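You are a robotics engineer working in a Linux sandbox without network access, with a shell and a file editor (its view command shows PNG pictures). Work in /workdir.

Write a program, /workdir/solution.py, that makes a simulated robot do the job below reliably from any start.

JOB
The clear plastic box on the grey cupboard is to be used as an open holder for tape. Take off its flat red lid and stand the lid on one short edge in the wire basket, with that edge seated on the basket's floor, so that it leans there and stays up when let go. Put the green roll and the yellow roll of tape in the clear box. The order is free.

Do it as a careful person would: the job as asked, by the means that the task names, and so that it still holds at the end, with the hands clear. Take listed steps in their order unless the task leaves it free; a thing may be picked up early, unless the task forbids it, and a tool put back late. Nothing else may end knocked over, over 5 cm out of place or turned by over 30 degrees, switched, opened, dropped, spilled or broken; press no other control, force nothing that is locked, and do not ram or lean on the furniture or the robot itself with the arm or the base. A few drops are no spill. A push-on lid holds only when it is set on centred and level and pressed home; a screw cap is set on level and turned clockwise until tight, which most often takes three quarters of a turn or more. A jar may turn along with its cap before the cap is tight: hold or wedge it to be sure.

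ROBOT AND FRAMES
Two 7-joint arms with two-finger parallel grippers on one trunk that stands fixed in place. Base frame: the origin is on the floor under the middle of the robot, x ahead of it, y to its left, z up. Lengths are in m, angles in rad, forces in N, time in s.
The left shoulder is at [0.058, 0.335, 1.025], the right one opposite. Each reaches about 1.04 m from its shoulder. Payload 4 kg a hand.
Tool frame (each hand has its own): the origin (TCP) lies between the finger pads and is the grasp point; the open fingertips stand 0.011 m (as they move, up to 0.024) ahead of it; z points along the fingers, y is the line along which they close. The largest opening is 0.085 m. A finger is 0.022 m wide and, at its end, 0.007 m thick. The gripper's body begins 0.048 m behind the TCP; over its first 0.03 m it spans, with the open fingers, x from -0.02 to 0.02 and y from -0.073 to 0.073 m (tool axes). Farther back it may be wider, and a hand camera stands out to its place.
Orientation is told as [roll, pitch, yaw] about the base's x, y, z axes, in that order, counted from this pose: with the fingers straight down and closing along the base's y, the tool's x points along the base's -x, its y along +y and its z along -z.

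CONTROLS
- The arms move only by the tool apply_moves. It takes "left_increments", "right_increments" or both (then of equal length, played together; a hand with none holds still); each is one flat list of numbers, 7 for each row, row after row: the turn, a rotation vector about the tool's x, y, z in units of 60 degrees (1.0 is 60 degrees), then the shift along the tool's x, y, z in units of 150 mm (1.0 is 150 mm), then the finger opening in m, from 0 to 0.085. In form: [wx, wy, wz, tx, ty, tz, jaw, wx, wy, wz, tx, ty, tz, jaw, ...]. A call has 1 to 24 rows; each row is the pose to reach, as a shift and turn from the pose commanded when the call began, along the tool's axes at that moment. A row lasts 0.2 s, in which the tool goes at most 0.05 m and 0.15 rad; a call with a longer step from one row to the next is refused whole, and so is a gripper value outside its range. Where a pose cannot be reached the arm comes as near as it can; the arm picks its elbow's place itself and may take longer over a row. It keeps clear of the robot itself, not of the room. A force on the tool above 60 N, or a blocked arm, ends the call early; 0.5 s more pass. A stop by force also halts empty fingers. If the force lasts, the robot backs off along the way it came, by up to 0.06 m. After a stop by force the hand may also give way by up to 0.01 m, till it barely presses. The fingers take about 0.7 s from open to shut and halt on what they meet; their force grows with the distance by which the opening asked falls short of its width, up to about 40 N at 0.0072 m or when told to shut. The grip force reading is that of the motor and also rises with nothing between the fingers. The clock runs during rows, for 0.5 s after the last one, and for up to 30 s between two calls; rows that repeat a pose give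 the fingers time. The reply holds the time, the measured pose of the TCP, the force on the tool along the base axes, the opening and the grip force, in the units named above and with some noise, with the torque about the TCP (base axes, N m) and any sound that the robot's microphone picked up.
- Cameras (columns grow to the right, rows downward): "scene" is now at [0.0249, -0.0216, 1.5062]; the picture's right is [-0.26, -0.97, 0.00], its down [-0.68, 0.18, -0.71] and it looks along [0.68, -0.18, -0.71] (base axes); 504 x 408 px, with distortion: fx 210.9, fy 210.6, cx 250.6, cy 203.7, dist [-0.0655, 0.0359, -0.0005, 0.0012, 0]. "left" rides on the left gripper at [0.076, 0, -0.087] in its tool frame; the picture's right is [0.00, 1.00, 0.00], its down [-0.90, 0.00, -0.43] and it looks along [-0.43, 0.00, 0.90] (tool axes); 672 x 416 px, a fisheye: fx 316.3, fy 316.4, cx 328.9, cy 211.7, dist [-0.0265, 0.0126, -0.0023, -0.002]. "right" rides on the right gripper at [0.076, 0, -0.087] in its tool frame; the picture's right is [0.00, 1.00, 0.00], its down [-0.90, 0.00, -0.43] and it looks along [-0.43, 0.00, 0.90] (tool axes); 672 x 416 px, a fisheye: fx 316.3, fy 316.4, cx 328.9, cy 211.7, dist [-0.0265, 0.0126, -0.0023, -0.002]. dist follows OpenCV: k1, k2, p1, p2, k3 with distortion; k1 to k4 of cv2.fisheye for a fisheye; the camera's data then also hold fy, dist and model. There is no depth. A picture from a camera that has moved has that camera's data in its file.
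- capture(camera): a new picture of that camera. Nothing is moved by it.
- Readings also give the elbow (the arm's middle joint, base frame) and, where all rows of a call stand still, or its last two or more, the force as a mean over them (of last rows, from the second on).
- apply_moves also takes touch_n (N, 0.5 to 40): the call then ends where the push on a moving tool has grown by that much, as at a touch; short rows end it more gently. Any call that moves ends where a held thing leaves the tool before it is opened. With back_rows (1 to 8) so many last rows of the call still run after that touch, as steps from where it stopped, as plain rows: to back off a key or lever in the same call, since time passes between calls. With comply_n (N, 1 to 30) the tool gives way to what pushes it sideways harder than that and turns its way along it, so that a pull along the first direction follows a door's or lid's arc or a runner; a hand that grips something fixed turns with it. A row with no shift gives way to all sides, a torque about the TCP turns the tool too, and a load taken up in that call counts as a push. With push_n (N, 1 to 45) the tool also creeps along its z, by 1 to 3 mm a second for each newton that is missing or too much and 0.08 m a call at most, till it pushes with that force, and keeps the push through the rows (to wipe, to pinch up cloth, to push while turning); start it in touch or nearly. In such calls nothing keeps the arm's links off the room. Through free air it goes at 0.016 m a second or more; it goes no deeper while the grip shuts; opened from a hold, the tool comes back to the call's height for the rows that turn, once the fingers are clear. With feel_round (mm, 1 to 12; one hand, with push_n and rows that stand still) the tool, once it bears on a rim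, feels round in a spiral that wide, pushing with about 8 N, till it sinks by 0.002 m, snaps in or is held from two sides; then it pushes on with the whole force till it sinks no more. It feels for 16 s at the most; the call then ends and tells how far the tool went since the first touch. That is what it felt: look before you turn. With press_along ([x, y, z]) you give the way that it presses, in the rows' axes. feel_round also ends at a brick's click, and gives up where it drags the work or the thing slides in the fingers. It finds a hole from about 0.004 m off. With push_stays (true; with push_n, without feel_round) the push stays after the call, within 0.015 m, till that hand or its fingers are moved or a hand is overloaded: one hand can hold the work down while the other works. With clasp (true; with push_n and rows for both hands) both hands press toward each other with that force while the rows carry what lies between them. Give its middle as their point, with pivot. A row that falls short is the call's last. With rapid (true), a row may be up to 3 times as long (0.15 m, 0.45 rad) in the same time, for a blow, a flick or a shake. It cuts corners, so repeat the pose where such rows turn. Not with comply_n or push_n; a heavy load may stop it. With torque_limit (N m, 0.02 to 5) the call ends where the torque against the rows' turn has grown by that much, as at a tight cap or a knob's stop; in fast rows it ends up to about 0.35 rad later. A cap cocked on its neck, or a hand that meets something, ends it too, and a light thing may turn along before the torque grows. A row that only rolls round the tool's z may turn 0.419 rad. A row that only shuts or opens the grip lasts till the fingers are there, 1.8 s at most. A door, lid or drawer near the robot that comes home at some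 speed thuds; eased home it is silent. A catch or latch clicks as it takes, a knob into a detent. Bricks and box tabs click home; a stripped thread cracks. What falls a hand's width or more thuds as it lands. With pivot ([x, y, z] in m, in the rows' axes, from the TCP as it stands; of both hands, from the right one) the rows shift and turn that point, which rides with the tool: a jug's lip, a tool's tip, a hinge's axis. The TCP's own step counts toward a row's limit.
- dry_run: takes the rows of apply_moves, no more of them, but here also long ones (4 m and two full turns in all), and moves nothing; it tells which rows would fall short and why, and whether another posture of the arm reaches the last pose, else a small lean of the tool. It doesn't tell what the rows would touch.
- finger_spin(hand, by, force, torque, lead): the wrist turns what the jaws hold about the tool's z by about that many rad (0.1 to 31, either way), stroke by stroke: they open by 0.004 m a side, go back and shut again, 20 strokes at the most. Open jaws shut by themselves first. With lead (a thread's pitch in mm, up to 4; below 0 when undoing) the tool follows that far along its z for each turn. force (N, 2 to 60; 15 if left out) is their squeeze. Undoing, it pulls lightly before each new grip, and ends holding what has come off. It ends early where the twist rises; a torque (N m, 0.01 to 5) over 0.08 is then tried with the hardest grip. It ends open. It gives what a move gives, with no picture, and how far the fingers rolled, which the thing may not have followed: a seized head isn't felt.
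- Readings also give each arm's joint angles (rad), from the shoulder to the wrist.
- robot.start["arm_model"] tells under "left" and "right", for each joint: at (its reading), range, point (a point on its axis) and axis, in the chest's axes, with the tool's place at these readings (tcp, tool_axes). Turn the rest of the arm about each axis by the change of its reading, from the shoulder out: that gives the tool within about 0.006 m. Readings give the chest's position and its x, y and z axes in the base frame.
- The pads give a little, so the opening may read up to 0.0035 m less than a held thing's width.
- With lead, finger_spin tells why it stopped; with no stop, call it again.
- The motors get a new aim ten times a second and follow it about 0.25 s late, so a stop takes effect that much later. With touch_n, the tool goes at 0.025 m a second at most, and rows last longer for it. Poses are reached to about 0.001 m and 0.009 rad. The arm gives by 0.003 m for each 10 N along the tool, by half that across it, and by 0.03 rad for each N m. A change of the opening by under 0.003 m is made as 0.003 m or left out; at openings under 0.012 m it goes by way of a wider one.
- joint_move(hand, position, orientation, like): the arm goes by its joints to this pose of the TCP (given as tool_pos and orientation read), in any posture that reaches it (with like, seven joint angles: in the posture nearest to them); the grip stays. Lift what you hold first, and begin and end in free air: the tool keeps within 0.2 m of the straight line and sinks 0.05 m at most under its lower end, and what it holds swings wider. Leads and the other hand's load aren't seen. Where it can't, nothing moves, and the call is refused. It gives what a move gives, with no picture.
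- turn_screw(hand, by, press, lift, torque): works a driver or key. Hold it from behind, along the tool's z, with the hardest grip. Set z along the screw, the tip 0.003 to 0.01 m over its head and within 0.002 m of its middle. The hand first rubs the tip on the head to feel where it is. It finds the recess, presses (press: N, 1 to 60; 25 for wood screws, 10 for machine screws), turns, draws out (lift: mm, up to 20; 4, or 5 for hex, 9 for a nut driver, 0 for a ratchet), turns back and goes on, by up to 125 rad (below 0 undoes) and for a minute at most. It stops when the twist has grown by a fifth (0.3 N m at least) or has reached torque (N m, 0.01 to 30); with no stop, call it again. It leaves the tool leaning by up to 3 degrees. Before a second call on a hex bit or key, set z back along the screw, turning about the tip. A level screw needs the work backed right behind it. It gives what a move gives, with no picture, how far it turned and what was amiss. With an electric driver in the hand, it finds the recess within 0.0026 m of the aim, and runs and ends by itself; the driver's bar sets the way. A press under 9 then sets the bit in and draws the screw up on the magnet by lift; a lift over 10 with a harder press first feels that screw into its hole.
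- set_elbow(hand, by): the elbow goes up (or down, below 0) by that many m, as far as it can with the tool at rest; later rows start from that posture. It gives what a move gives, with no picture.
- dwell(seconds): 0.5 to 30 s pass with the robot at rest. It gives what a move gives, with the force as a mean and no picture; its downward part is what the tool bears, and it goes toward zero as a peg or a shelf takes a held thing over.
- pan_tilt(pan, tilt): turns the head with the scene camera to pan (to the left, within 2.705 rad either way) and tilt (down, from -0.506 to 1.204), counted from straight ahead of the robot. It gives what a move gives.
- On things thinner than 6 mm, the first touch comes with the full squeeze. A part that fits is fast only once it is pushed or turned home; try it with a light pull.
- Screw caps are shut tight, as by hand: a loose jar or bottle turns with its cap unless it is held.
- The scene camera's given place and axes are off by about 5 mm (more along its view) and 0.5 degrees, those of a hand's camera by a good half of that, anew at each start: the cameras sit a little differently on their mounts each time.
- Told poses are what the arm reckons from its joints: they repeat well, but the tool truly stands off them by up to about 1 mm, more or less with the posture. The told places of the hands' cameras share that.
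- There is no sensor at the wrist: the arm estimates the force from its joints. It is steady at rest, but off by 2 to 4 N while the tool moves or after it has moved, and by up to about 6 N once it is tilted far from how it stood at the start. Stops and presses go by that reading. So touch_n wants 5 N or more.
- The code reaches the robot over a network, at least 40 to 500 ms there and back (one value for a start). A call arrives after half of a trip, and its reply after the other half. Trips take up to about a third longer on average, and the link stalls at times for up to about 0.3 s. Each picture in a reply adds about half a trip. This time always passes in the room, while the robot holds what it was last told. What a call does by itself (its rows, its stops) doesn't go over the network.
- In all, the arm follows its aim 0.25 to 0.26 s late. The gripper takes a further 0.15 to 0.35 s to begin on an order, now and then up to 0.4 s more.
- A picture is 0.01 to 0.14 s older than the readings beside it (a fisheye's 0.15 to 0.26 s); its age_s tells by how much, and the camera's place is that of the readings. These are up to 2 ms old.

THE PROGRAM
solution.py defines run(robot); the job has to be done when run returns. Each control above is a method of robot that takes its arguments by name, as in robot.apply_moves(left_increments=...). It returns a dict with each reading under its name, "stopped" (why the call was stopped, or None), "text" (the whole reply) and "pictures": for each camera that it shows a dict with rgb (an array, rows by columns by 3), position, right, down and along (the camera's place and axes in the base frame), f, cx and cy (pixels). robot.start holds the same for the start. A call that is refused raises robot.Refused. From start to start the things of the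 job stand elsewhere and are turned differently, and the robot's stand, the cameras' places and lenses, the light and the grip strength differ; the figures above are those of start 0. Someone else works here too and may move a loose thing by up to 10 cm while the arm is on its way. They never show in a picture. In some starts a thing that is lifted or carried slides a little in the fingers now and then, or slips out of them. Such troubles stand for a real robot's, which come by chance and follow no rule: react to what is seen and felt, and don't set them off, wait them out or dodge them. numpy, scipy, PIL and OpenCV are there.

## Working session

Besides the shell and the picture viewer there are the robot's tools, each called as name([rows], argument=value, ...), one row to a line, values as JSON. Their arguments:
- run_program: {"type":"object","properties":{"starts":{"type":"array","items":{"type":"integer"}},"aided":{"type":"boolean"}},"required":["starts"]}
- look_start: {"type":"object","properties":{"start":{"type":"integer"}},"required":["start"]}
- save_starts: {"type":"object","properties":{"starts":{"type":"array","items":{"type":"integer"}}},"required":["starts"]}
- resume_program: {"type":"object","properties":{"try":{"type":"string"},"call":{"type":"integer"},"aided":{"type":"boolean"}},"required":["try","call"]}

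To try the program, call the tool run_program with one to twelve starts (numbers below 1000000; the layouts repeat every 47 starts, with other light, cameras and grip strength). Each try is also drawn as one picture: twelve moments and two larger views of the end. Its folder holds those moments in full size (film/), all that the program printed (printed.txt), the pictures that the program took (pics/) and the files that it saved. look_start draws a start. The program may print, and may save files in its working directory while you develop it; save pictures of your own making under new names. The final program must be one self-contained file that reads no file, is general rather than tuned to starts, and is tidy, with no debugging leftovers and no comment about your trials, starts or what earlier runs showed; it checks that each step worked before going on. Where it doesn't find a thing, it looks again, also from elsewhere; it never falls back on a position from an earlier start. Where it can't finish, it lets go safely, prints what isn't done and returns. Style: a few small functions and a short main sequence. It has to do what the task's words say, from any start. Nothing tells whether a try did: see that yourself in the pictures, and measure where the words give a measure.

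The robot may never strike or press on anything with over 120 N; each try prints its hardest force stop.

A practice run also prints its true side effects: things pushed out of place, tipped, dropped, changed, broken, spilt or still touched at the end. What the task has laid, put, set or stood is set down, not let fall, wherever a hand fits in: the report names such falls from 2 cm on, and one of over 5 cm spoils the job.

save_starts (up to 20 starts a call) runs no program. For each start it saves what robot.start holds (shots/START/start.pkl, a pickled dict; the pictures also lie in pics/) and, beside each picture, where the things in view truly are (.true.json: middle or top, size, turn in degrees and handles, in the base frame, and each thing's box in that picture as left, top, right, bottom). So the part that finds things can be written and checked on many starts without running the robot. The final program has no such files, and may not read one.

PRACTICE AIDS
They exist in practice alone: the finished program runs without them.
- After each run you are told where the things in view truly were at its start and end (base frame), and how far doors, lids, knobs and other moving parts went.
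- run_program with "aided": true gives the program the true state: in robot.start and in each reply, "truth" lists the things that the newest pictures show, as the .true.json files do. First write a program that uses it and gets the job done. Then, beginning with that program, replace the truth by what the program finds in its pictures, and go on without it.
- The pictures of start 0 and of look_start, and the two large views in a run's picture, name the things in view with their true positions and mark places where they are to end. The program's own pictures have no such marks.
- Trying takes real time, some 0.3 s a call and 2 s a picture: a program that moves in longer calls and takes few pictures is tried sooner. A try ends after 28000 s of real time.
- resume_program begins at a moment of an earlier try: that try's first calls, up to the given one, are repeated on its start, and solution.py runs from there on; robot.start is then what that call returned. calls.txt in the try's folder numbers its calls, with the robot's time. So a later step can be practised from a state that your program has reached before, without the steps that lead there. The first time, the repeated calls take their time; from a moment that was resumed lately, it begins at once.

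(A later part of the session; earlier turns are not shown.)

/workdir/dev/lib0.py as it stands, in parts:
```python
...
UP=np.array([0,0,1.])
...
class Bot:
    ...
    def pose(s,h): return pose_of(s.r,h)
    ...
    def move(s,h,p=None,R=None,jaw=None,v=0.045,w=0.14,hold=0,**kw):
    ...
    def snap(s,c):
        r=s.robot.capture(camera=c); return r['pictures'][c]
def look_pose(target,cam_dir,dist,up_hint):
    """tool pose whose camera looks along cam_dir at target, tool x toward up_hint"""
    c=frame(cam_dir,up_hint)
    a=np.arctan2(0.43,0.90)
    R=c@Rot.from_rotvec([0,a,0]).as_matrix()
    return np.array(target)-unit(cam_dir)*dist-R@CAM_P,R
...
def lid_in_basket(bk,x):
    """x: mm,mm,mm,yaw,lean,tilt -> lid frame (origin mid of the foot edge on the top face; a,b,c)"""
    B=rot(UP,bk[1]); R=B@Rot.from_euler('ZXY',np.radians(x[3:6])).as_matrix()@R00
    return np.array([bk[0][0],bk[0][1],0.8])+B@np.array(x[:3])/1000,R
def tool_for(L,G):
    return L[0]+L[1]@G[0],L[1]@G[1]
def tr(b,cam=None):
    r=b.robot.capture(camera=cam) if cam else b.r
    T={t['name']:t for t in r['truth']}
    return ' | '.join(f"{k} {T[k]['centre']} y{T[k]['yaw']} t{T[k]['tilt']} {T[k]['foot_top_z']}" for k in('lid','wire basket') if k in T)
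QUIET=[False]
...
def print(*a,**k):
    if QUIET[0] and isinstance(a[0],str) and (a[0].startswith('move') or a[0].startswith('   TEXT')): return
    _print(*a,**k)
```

```bash
cd /workdir && cat dev/fit.py && cat dev/cam.py && cat dev/pr.sh && cat dev/mont.py && cat shots/13/pics/000_scene.true.json 2>/dev/null | head -120; ls shots/13 shots/13/pics
```

```text
import numpy as np, sys
from scipy.optimize import minimize
from scipy.spatial.transform import Rotation as Rot
# lid frame (mm): a = along short edge, b = along long axis from the bottom edge, c = thickness (0 = top face, 17 = skirt edge)
def seg(p,q,n): return np.linspace(p,q,n)
def basket(L=61,W=36.3,H=29,posts=True):
    P=[]
    for z in (H,H-6,H-12,H-18):
        P+=[seg([-L,W,z],[L,W,z],80),seg([-L,-W,z],[L,-W,z],80),seg([L,-W,z],[L,W,z],50),seg([-L,-W,z],[-L,W,z],50)]
    if posts: P+=[seg([0,37,H],[0,31,59],25),seg([0,-37,H],[0,-31,59],25)]
    P+=[seg([0,-31,59],[0,31,59],50)]
    return np.vstack(P)
def sd_box(q,r=0):
    return np.linalg.norm(np.maximum(q,0),axis=-1)+np.minimum(q.max(-1),0)-r
def sdf(Q,rc=26,f=4.5):
    d2=sd_box(np.stack([np.abs(Q[:,0])-(49-rc),np.abs(Q[:,1]-85)-(85-rc)],-1),rc)
    c=Q[:,2]
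    outer=np.maximum(sd_box(np.stack([d2+f,f-c],-1),f),c-17)
    inner=np.maximum(d2+2,7-c)
    body=np.maximum(outer,-inner)
    flap=sd_box(np.stack([np.abs(Q[:,0])-25,np.abs(np.abs(Q[:,1]-85)-84.5)-1.25,np.abs(c-16)-10],-1))
    return np.minimum(body,flap),outer
def lidpts(rc=26,f=4.5):
    P=[]
    for t in np.linspace(0,np.pi/2,10):
        for ins,c in ((f,0),(f*.3,f*.3),(0,f),(0,17)):
            for s in(1,-1): P.append([s*(49-rc+(rc-ins)*np.sin(t)),rc-(rc-ins)*np.cos(t),c])
    P+=[[s*25,-.75,c] for s in(1,-1) for c in(6,26)]
    return np.array(P)
LP=lidpts()
R00=np.array([[1,0,0],[0,0,-1],[0,1,0.]])
def pose(x):
    return Rot.from_euler('ZXY',np.radians(x[3:6])).as_matrix()@R00, x[:3]
def solve(B,x0,mode,lean):
    def parts(x):
        R,t=pose(x); Q=(B-t)@R; d,o=sdf(Q)
        W=LP@R.T+t
        low=W[W[:,2]<29]
        pen=np.sum(np.minimum(d-1.0,0)**2)+np.sum(np.minimum(W[:,2]-5,0)**2)+np.sum(np.maximum(np.abs(low[:,0])-60,0)**2)+np.sum(np.maximum(np.abs(low[:,1])-35.3,0)**2)
        # the handle may not pass through the slab
        pen+=np.sum(np.minimum(o+6,0)**2)
        hl=W[LP[:,0]>0,2].min(); hr=W[LP[:,0]<0,2].min()
        tilt=np.degrees(np.arccos(R[2,1]))
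        return pen,hl-5,hr-5,tilt,(d-1).min()
    def f(x,w):
        pen,hl,hr,tilt,_=parts(x)
        return (min(hl,hr)+0.05*max(hl,hr) if mode=='low' else max(hl,hr))+w*pen+max(0,tilt-lean)**2
    x=np.array(x0,float)
    for w in(0.05,1,10):
        x=minimize(f,x,args=(w,),method='Nelder-Mead',options=dict(maxfev=700,initial_simplex=x+np.vstack([np.zeros(6),np.eye(6)*(5 if w<1 else 1.5)]))).x
    return f(x,10),x,parts(x)
if __name__=='__main__':
    rng=np.random.default_rng(0)
    B=basket()
    for mode in('edge','low'):
      for lean in(20,45,60):
        res=[]
        for k in range(24):
            x0=[rng.uniform(5,45),rng.uniform(-15,15),15,rng.uniform(-180,180),rng.uniform(-lean,lean),rng.uniform(-20,20)]
            res.append(solve(B,x0,mode,lean))
        res.sort(key=lambda r:r[0])
        for r in res[:3]: print(mode,lean,round(r[0],1),r[1].round(1),np.round(r[2],1),flush=True)
import numpy as np, json, cv2
from PIL import Image
def load(path):
    d=json.load(open(path.replace('.png','.json')))
    for k in('position','right','down','along','dist'): d[k]=np.array(d[k],float)
    d['rgb']=np.array(Image.open(path).convert('RGB')); return d
def project(c,P):
    P=np.asarray(P,float); Q=(P-c['position'])@np.column_stack([c['right'],c['down'],c['along']])
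    x,y,z=Q[...,0],Q[...,1],Q[...,2]; k=c['dist']
    if c['model']=='fisheye':
        r=np.hypot(x,y)+1e-12; t=np.arctan2(r,z); s=t*(1+k[0]*t**2+k[1]*t**4+k[2]*t**6+k[3]*t**8)/r
        a,b=x*s,y*s
    else:
        x=x/z;y=y/z;r2=x*x+y*y;s=1+k[0]*r2+k[1]*r2**2+k[4]*r2**3
        a=x*s+2*k[2]*x*y+k[3]*(r2+2*x*x); b=y*s+k[2]*(r2+2*y*y)+2*k[3]*x*y
    return np.stack([c['f']*a+c['cx'],c['fy']*b+c['cy']],-1)
def rays(c,uv):
    uv=np.asarray(uv,float).reshape(-1,2); a=(uv[:,0]-c['cx'])/c['f']; b=(uv[:,1]-c['cy'])/c['fy']; k=c['dist']
    if c['model']=='fisheye':
        td=np.hypot(a,b)+1e-12; t=td.copy()
        for _ in range(8): t=td/(1+k[0]*t**2+k[1]*t**4+k[2]*t**6+k[3]*t**8)
        d=np.stack([a/td*np.sin(t),b/td*np.sin(t),np.cos(t)],-1)
    else:
        K=np.array([[c['f'],0,c['cx']],[0,c['fy'],c['cy']],[0,0,1]])
        q=cv2.undistortPoints(uv.reshape(-1,1,2),K,k).reshape(-1,2); d=np.column_stack([q,np.ones(len(q))]); d/=np.linalg.norm(d,axis=1)[:,None]
    return d@np.array([c['right'],c['down'],c['along']])
def ortho(c,o,ex,ey,w,h,res):
    xs=np.arange(-w/2,w/2,res); ys=np.arange(h/2,-h/2,-res)
    P=np.array(o)+xs[None,:,None]*np.array(ex)+ys[:,None,None]*np.array(ey)
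    uv=project(c,P).astype(np.float32)
    return cv2.remap(c['rgb'],uv[...,0],uv[...,1],cv2.INTER_CUBIC)
def grid(im,w,h,res,step=0.01):
    im=im.copy()
    for x in np.arange(-int(w/2/step),int(w/2/step)+1)*step:
        i=int(round((x+w/2)/res)); cv2.line(im,(i,0),(i,8),(255,255,0),1); cv2.putText(im,f'{x*1000:.0f}',(i-8,20),0,0.33,(255,255,0))
    for y in np.arange(-int(h/2/step),int(h/2/step)+1)*step:
        j=int(round((h/2-y)/res)); cv2.line(im,(0,j),(8,j),(255,255,0),1); cv2.putText(im,f'{y*1000:.0f}',(10,j+4),0,0.33,(255,255,0))
        for x in np.arange(-int(w/2/step),int(w/2/step)+1)*step:
            cv2.circle(im,(int(round((x+w/2)/res)),j),1,(0,255,255),-1)
    return im
def hdir(a): return np.array([np.cos(a),np.sin(a),0.])
#!/bin/bash
grep -v "TEXT" $1/printed.txt | sed 's/\[0.162, 0.09, 0.061\]//; s/\[0.17, 0.098, 0.017\]//; s/\[0.124, 0.077, 0.06\]//; s/ q=.*//; s/ {}//; s/stop=None//' | cut -c1-220
import sys
from PIL import Image
def mont(files,out,cols=2,scale=1):
    ims=[Image.open(f).convert('RGB') for f in files]
    w=max(i.width for i in ims); h=max(i.height for i in ims)
    w2,h2=int(w*scale),int(h*scale)
    rows=(len(ims)+cols-1)//cols
    M=Image.new('RGB',(w2*cols,h2*rows))
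    for k,i in enumerate(ims): M.paste(i.resize((int(i.width*scale),int(i.height*scale)),Image.LANCZOS),((k%cols)*w2,(k//cols)*h2))
    M.save(out)
if __name__=='__main__':
    mont(sys.argv[4:],sys.argv[1],int(sys.argv[2]),float(sys.argv[3]))
{"time_s": 0.0, "things": [{"name": "store box", "centre": [0.78, -0.094, 0.83], "size": [0.162, 0.09, 0.061], "yaw": 43.0, "tilt": 0, "foot_top_z": [0.8, 0.861], "box": [270, 171, 297, 189]}, {"name": "lid", "centre": [0.78, -0.094, 0.859], "size": [0.17, 0.098, 0.017], "yaw": 43.0, "tilt": 0, "foot_top_z": [0.851, 0.868], "box": [268, 158, 302, 185]}, {"name": "wire basket", "centre": [0.876, 0.01, 0.83], "size": [0.124, 0.077, 0.06], "yaw": 136.0, "tilt": 0, "foot_top_z": [0.8, 0.86], "box": [251, 153, 275, 173]}, {"name": "insulating tape", "centre": [0.615, -0.105, 0.809], "size": [0.062, 0.062, 0.019], "yaw": -49.0, "tilt": 0, "foot_top_z": [0.8, 0.819], "box": [280, 196, 294, 210]}, {"name": "insulating tape", "centre": [0.544, -0.203, 0.809], "size": [0.062, 0.062, 0.019], "yaw": 36.0, "tilt": 0, "foot_top_z": [0.8, 0.819], "box": [302, 209, 318, 224]}]}shots/13:
pics
start.pkl

shots/13/pics:
000_left.json
000_left.png
000_left.true.json
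000_right.json
000_right.png
000_right.true.json
000_scene.json
000_scene.png
000_scene.true.json
```

View /workdir/start0/pics/000_scene.png

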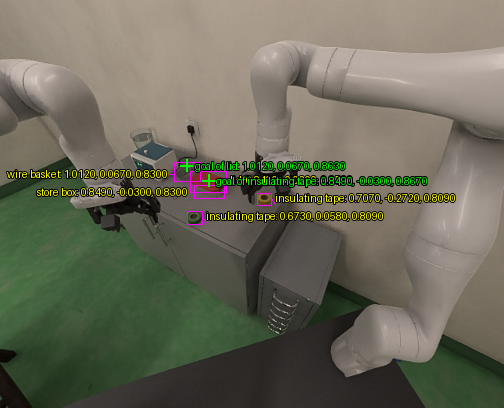

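View /workdir/m.png

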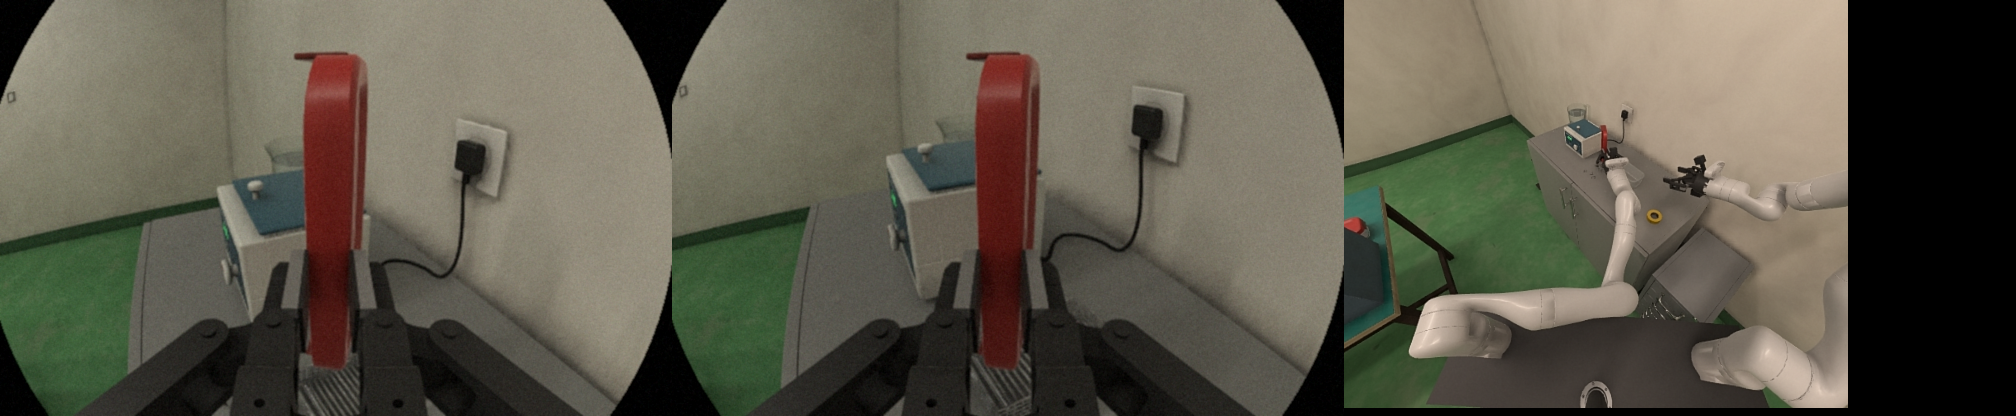

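```bash
cd /workdir && ls runs/*/pics runs/013_start13 runs/013_start13/film; cat runs/013_start13/calls.txt | tail -20; ls pics; cat start0/pics/000_scene.json; ls start0 start0/pics
```

```text
runs/003_start0/pics:
000_left.json
000_left.png
000_right.json
000_right.png
000_scene.json
000_scene.png
005_right.json
005_right.png
007_right.json
007_right.png
009_right.json
009_right.png
010_scene.json
010_scene.png
014_right.json
014_right.png

runs/004_start27/pics:
000_left.json
000_left.png
000_right.json
000_right.png
000_scene.json
000_scene.png
005_right.json
005_right.png
007_right.json
007_right.png
010_right.json
010_right.png
012_right.json
012_right.png
014_right.json
014_right.png
018_right.json
018_right.png
020_right.json
020_right.png

runs/005_start20/pics:
000_left.json
000_left.png
000_right.json
000_right.png
000_scene.json
000_scene.png
005_left.json
005_left.png
007_left.json
007_left.png
010_left.json
010_left.png
012_left.json
012_left.png
014_left.json
014_left.png
018_left.json
018_left.png
020_left.json
020_left.png
022_left.json
022_left.png

runs/006_start20/pics:
000_left.json
000_left.png
000_right.json
000_right.png
000_scene.json
000_scene.png
005_right.json
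005_right.png
007_right.json
007_right.png
009_right.json
009_right.png
012_right.json
012_right.png
017_right.json
017_right.png
019_right.json
019_right.png
020_scene.json
020_scene.png

runs/007_start13/pics:
000_left.json
000_left.png
000_right.json
000_right.png
000_scene.json
000_scene.png
004_scene.json
004_scene.png
006_right.json
006_right.png
010_right.json
010_right.png
014_right.json
014_right.png
019_right.json
019_right.png
024_right.json
024_right.png
029_right.json
029_right.png
033_scene.json
033_scene.png
035_left.json
035_left.png
039_left.json
039_left.png
044_left.json
044_left.png
048_left.json
048_left.png
053_left.json
053_left.png

runs/008_start13/pics:
000_left.json
000_left.png
000_right.json
000_right.png
000_scene.json
000_scene.png
004_left.json
004_left.png
006_left.json
006_left.png
008_left.json
008_left.png
011_left.json
011_left.png
016_left.json
016_left.png
018_left.json
018_left.png
019_scene.json
019_scene.png

runs/009_start20/pics:
000_left.json
000_left.png
000_right.json
000_right.png
000_scene.json
000_scene.png
004_scene.json
004_scene.png
009_right.json
009_right.png
015_right.json
015_right.png
020_right.json
020_right.png
026_right.json
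026_right.png
032_right.json
032_right.png
039_right.json
039_right.png
046_right.json
046_right.png

runs/010_start13/pics:
000_left.json
000_left.png
000_right.json
000_right.png
000_scene.json
000_scene.png
004_right.json
004_right.png
006_right.json
006_right.png
009_right.json
009_right.png
013_left.json
013_left.png
015_left.json
015_left.png
018_left.json
018_left.png
029_left.json
029_left.png
031_left.json
031_left.png
032_scene.json
032_scene.png
033_right.json
033_right.png

runs/011_start13/pics:
019_left.json
019_left.png
020_left.json
020_left.png
027_left.json
027_left.png
028_right.json
028_right.png
035_left.json
035_left.png
036_scene.json
036_scene.png
037_right.json
037_right.png

runs/012_start13/pics:
014_left.json
014_left.png
015_left.json
015_left.png
019_left.json
019_left.png
030_left.json
030_left.png
031_right.json
031_right.png
033_left.json
033_left.png
034_scene.json
034_scene.png
035_right.json
035_right.png

runs/013_start13:
calls.txt
film
film.png
pics
printed.txt
solution.py

runs/013_start13/film:
00_30s.png
01_35s.png
02_35s.png
03_42s.png
04_47s.png
05_47s.png
06_54s.png
07_54s.png
08_60s.png
09_62s.png
10_62s.png
11_62s.png

runs/013_start13/pics:
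037_right.json
037_right.png
038_left.json
038_left.png
046_left.json
046_left.png
048_left.json
048_left.png
049_scene.json
049_scene.png
19 41.8 s apply_moves
20 43.4 s apply_moves
21 45.0 s apply_moves
22 46.6 s apply_moves
23 46.7 s capture
24 46.9 s capture
25 49.7 s apply_moves
26 49.9 s capture
27 50.0 s capture
28 50.1 s capture
29 50.3 s capture
30 51.7 s apply_moves
31 53.9 s apply_moves
32 55.7 s apply_moves
33 56.6 s apply_moves
34 60.1 s apply_moves
35 60.2 s capture
36 61.3 s apply_moves
37 61.4 s capture
38 61.5 s capture
{"position": [0.0249, -0.0216, 1.5062], "right": [-0.2571, -0.9664, 0.0], "down": [-0.6844, 0.1821, -0.706], "along": [0.6822, -0.1815, -0.7083], "f": 210.9, "cx": 250.6, "cy": 203.7, "fy": 210.6, "dist": [-0.0655, 0.0359, -0.0005, 0.0012, 0], "model": "radial", "age_s": 0.097}start0:
pics

start0/pics:
000_left.json
000_left.png
000_right.json
000_right.png
000_scene.json
000_scene.png
```

```bash
cd /workdir && python3 dev/mont.py m.png 3 1 runs/004_start27/pics/0{05,07,10,12,14,18}_right.png
```

```text
(no output)
```

View /workdir/m.png

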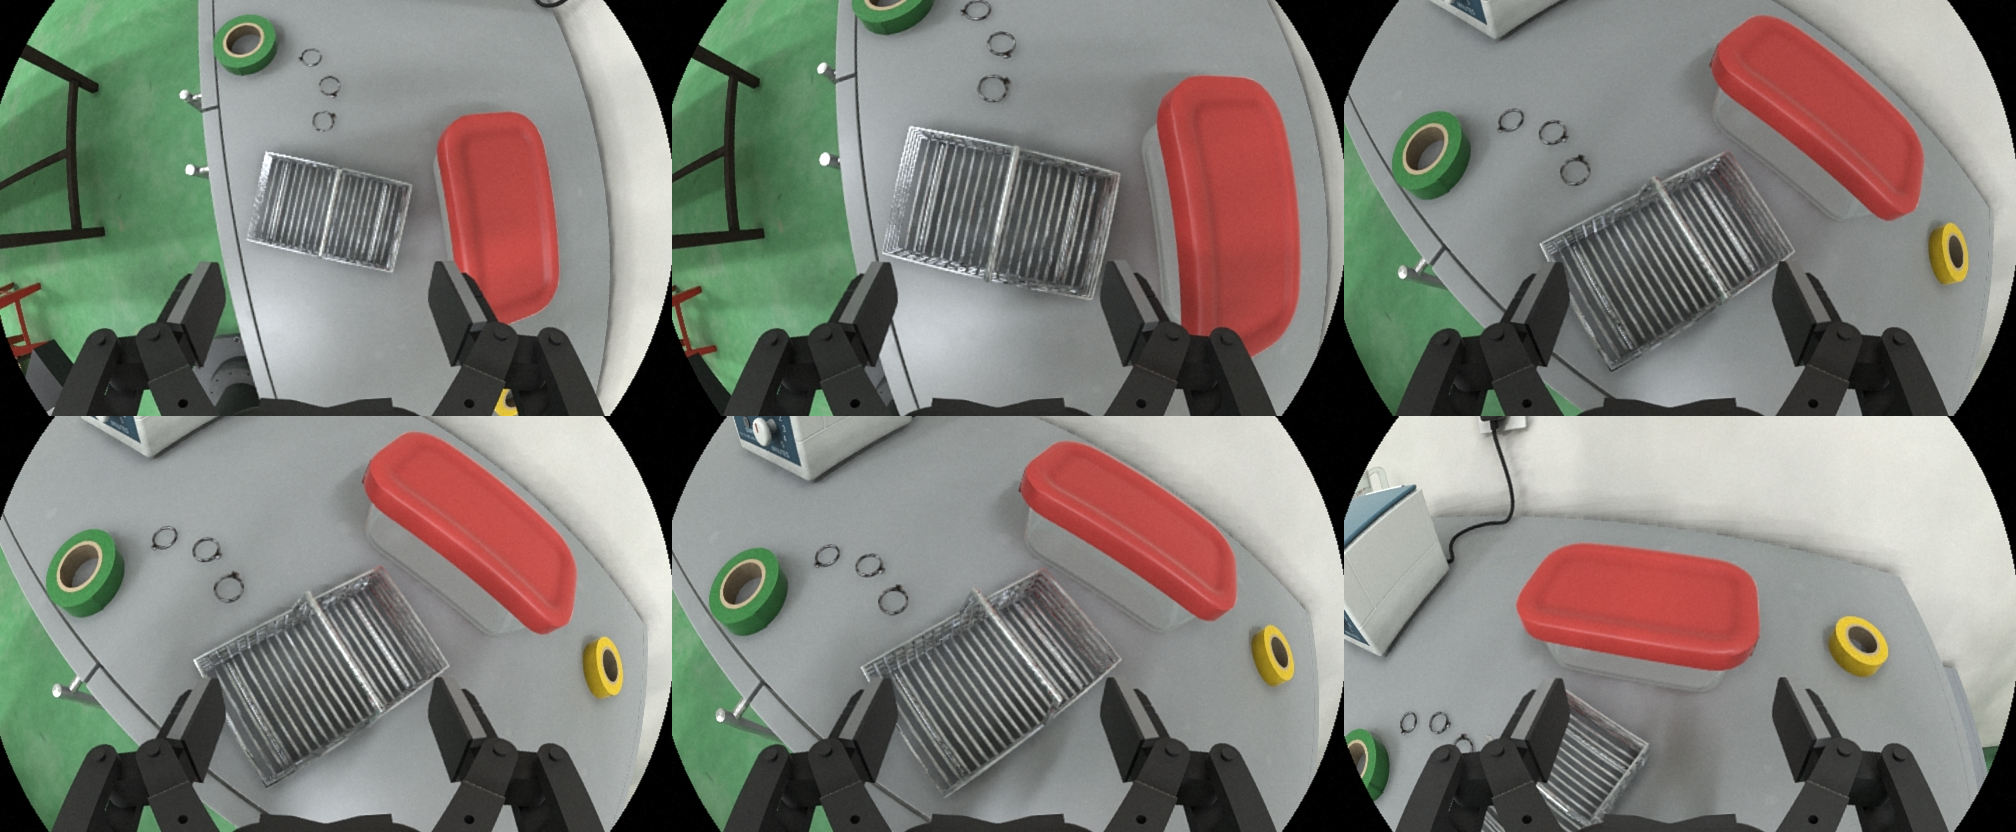

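```bash
cd /workdir && cat > dev/e12.py <<'EOF'
G=(np.array([0.0679,0.0846,0.0051]), np.array([[0.0001,-0.1719,-0.9851],[1.0,0.004,-0.0006],[0.004,-0.9851,0.1719]]))
bk=((0.876,0.01),np.radians(136-180))
def run(robot):
    b=Bot(robot); b.jaw={'left':0.0,'right':0.085}; QUIET[0]=True
    x=[-24,-6,40,-128,0,0]
    b.move('left',*tool_for(lid_in_basket(bk,x),G),v=0.01,hold=2); F0=np.array(b.r['left_wrist_force'])
    for z in range(34,0,-2):
        x[2]=z
        b.move('left',*tool_for(lid_in_basket(bk,x),G),v=0.002,hold=2)
        F=np.array(b.r['left_wrist_force'])-F0
        print(z,b.pose('left')[0].round(4),F.round(1),b.r['left_ft_torque'],tr(b))
        if np.linalg.norm(F)>12: break
    b.snap('left')
    for j in(0.02,0.026,0.035,0.05):
        b.move('left',jaw=j,hold=2); print('jaw',j,tr(b))
    p,R=b.cmd['left']; b.move('left',p-0.08*R[:,2],v=0.02); print(tr(b,'left'))
    p,R=look_pose([0.86,0.02,0.83],[1,-0.1,-0.6],0.2,UP); b.move('left',p,R); print(tr(b,'left'))
EOF
cat dev/lib0.py dev/e12.py > solution.py
```

```text
(no output)
```

resume_program(try="runs/013_start13", call=38, aided=true)

```text
start 13: the program ran to its end; ended at 98 s after 27 calls; force stops 0; side effects: none; picture: runs/014_start13/film.png
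truly, at the start (base frame, m): store box middle [0.78, -0.094, 0.83], turned 43.0 degrees; lid middle [0.78, -0.094, 0.859], turned 43.0 degrees; wire basket middle [0.876, 0.01, 0.83], turned 136.0 degrees; insulating tape middle [0.615, -0.105, 0.809], turned -49.0 degrees; insulating tape middle [0.544, -0.203, 0.809], turned 36.0 degrees
truly, at the end (base frame, m): store box middle [0.78, -0.093, 0.83], turned 43.0 degrees; lid middle [0.929, -0.025, 0.842], turned -16.0 degrees; wire basket middle [0.878, 0.009, 0.83], turned 135.0 degrees; insulating tape middle [0.615, -0.105, 0.809], turned -49.0 degrees; insulating tape middle [0.544, -0.203, 0.809], turned 36.0 degrees; buffed ring middle [0.807, 0.09, 0.801], turned 53.0 degrees; buffed ring middle [0.824, 0.123, 0.801], turned -47.0 degrees; cleaner timer dial middle [0.942, 0.186, 0.862], turned to 0.0 degrees (shut 0.0, open 150.0); ultrasonic cleaner middle [1.028, 0.153, 0.861], turned -137.0 degrees; cleaner lid middle [1.034, 0.147, 0.926], turned to -0.0 degrees (shut 0.0, open 105.0); ultrasonic cleaner cord middle [1.087, -0.022, 0.836]; ultrasonic cleaner plug middle [1.105, -0.075, 0.98], turned -137.0 degrees
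truly, parts that move: cleaner lid turns from 0 (shut) to 105 (open) degrees: -0 at the start, -0 to -0 on the way, -0 at the end; right low cupboard door turns from 0 (shut) to 108 (open) degrees: 0 at the start, 0 to 0 on the way, 0 at the end; cleaner timer dial turns from 0 (shut) to 150 (open) degrees: 0 at the start, 0 to 0 on the way, 0 at the end
.025, 0.842] y-16.0 t156 [0.794, 0.89] | wire basket [0.878, 0.009, 0.83] y135.0 t0 [0.8, 0.86]
20 [0.7863 0.0186 0.9039] [ 0.3 -0.1  0.2] [-0.17, 0.57, 0.09] lid [0.929, -0.025, 0.842] y-16.0 t156 [0.794, 0.89] | wire basket [0.878, 0.009, 0.83] y135.0 t0 [0.8, 0.86]
18 [0.7861 0.0184 0.9018] [0.5 0.  0.1] [-0.21, 0.64, 0.06] lid [0.929, -0.025, 0.842] y-16.0 t156 [0.794, 0.89] | wire basket [0.878, 0.009, 0.83] y135.0 t0 [0.8, 0.86]
16 [0.7863 0.0185 0.8999] [0.6 0.7 0.9] [-0.27, 0.8, 0.0] lid [0.929, -0.025, 0.842] y-16.0 t156 [0.794, 0.89] | wire basket [0.878, 0.009, 0.83] y135.0 t0 [0.8, 0.86]
14 [0.7862 0.0184 0.8979] [1.2 1.1 1.7] [-0.36, 0.85, -0.03] lid [0.929, -0.025, 0.842] y-16.0 t156 [0.794, 0.89] | wire basket [0.878, 0.009, 0.83] y135.0 t0 [0.8, 0.86]
12 [0.786  0.0183 0.8959] [ 0.9 -0.1  0.5] [-0.28, 0.65, 0.1] lid [0.929, -0.025, 0.842] y-16.0 t156 [0.794, 0.89] | wire basket [0.878, 0.009, 0.83] y135.0 t0 [0.8, 0.86]
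10 [0.7862 0.0182 0.8939] [-0.3 -0.4  1. ] [-0.22, 0.71, 0.13] lid [0.929, -0.025, 0.842] y-16.0 t156 [0.794, 0.89] | wire basket [0.878, 0.009, 0.83] y135.0 t0 [0.8, 0.86]
8 [0.7862 0.0181 0.892 ] [-0.1  0.3  0.9] [-0.32, 0.79, 0.07] lid [0.929, -0.025, 0.842] y-16.0 t156 [0.794, 0.89] | wire basket [0.878, 0.009, 0.83] y135.0 t0 [0.8, 0.86]
6 [0.7861 0.0183 0.8898] [0.3 0.1 2.4] [-0.36, 1.04, 0.13] lid [0.929, -0.025, 0.842] y-16.0 t156 [0.794, 0.89] | wire basket [0.878, 0.009, 0.83] y135.0 t0 [0.8, 0.86]
4 [0.7861 0.0184 0.8889] [0.  1.2 1.8] [-0.4, 0.81, -0.1] lid [0.929, -0.025, 0.842] y-16.0 t156 [0.794, 0.89] | wire basket [0.878, 0.009, 0.83] y135.0 t0 [0.8, 0.86]
2 [0.786  0.0182 0.8866] [1.2 1.1 0.6] [-0.29, 0.57, -0.02] lid [0.929, -0.025, 0.842] y-16.0 t156 [0.794, 0.89] | wire basket [0.878, 0.009, 0.83] y135.0 t0 [0.8, 0.86]
jaw 0.02 lid [0.929, -0.025, 0.842] y-16.0 t156 [0.794, 0.89] | wire basket [0.878, 0.009, 0.83] y135.0 t0 [0.8, 0.86]
jaw 0.026 lid [0.929, -0.025, 0.842] y-16.0 t156 [0.794, 0.89] | wire basket [0.878, 0.009, 0.83] y135.0 t0 [0.8, 0.86]
jaw 0.035 lid [0.929, -0.025, 0.842] y-16.0 t156 [0.794, 0.89] | wire basket [0.878, 0.009, 0.83] y135.0 t0 [0.8, 0.86]
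jaw 0.05 lid [0.929, -0.025, 0.842] y-16.0 t156 [0.794, 0.89] | wire basket [0.878, 0.009, 0.83] y135.0 t0 [0.8, 0.86]
lid [0.929, -0.025, 0.842] y-16.0 t156 [0.794, 0.89] | wire basket [0.878, 0.009, 0.83] y135.0 t0 [0.8, 0.86]
lid [0.929, -0.025, 0.842] y-16.0 t156 [0.794, 0.89] | wire basket [0.878, 0.009, 0.83] y135.0 t0 [0.8, 0.86]
```

```bash
cd /workdir && dev/pr.sh runs/014_start13 | head -12; ls runs/014_start13/pics runs/014_start13/film; cat runs/014_start13/calls.txt | tail -30
```

```text
34 [0.7867 0.0173 0.9189] [ 0.7 -0.2  0. ] [-0.07, 0.72, -0.08] lid [0.928, -0.023, 0.846] y-16.0 t155 [0.797, 0.894] | wire basket [0.878, 0.009, 0.83] y135.0 t0 [0.8, 0.86]
32 [0.7863 0.0187 0.9167] [0.9 0.5 1.1] [-0.01, 0.76, -0.14] lid [0.929, -0.025, 0.842] y-16.0 t156 [0.794, 0.89] | wire basket [0.878, 0.009, 0.83] y135.0 t0 [0.8, 0.86]
30 [0.7863 0.0183 0.9143] [-0.5  0.2  0.1] [-0.05, 0.52, -0.15] lid [0.929, -0.025, 0.842] y-16.0 t156 [0.794, 0.89] | wire basket [0.878, 0.009, 0.83] y135.0 t0 [0.8, 0.86]
28 [0.7863 0.0186 0.9121] [1.2 0.2 0.1] [-0.17, 0.61, -0.02] lid [0.929, -0.025, 0.842] y-16.0 t156 [0.794, 0.89] | wire basket [0.878, 0.009, 0.83] y135.0 t0 [0.8, 0.86]
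26 [0.7863 0.0184 0.9101] [1.  0.6 0.8] [-0.19, 0.72, -0.01] lid [0.929, -0.025, 0.842] y-16.0 t156 [0.794, 0.89] | wire basket [0.878, 0.009, 0.83] y135.0 t0 [0.8, 0.86]
24 [0.7862 0.0185 0.9081] [0.9 0.  1.3] [-0.16, 0.74, 0.08] lid [0.929, -0.025, 0.842] y-16.0 t156 [0.794, 0.89] | wire basket [0.878, 0.009, 0.83] y135.0 t0 [0.8, 0.86]
22 [0.7861 0.0186 0.9062] [1.1 0.6 0. ] [-0.1, 0.57, 0.0] lid [0.929, -0.025, 0.842] y-16.0 t156 [0.794, 0.89] | wire basket [0.878, 0.009, 0.83] y135.0 t0 [0.8, 0.86]
20 [0.7863 0.0186 0.9039] [ 0.3 -0.1  0.2] [-0.17, 0.57, 0.09] lid [0.929, -0.025, 0.842] y-16.0 t156 [0.794, 0.89] | wire basket [0.878, 0.009, 0.83] y135.0 t0 [0.8, 0.86]
18 [0.7861 0.0184 0.9018] [0.5 0.  0.1] [-0.21, 0.64, 0.06] lid [0.929, -0.025, 0.842] y-16.0 t156 [0.794, 0.89] | wire basket [0.878, 0.009, 0.83] y135.0 t0 [0.8, 0.86]
16 [0.7863 0.0185 0.8999] [0.6 0.7 0.9] [-0.27, 0.8, 0.0] lid [0.929, -0.025, 0.842] y-16.0 t156 [0.794, 0.89] | wire basket [0.878, 0.009, 0.83] y135.0 t0 [0.8, 0.86]
14 [0.7862 0.0184 0.8979] [1.2 1.1 1.7] [-0.36, 0.85, -0.03] lid [0.929, -0.025, 0.842] y-16.0 t156 [0.794, 0.89] | wire basket [0.878, 0.009, 0.83] y135.0 t0 [0.8, 0.86]
12 [0.786  0.0183 0.8959] [ 0.9 -0.1  0.5] [-0.28, 0.65, 0.1] lid [0.929, -0.025, 0.842] y-16.0 t156 [0.794, 0.89] | wire basket [0.878, 0.009, 0.83] y135.0 t0 [0.8, 0.86]
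runs/014_start13/film:
00_50s.png
01_56s.png
02_61s.png
03_62s.png
04_68s.png
05_73s.png
06_73s.png
07_79s.png
08_84s.png
09_90s.png
10_98s.png
11_98s.png

runs/014_start13/pics:
051_scene.json
051_scene.png
074_left.json
074_left.png
081_left.json
081_left.png
084_left.json
084_left.png
36 61.3 s apply_moves
37 61.4 s capture
38 61.5 s capture
39 63.1 s apply_moves
40 64.7 s apply_moves
41 66.1 s apply_moves
42 67.5 s apply_moves
43 68.9 s apply_moves
44 70.3 s apply_moves
45 71.7 s apply_moves
46 73.1 s apply_moves
47 74.5 s apply_moves
48 75.8 s apply_moves
49 77.2 s apply_moves
50 78.6 s apply_moves
51 80.0 s apply_moves
52 81.4 s apply_moves
53 82.8 s apply_moves
54 84.2 s apply_moves
55 85.6 s apply_moves
56 87.0 s apply_moves
57 87.0 s capture
58 89.1 s apply_moves
59 90.5 s apply_moves
60 91.9 s apply_moves
61 93.5 s apply_moves
62 95.2 s apply_moves
63 95.3 s capture
64 97.7 s apply_moves
65 97.7 s capture
```

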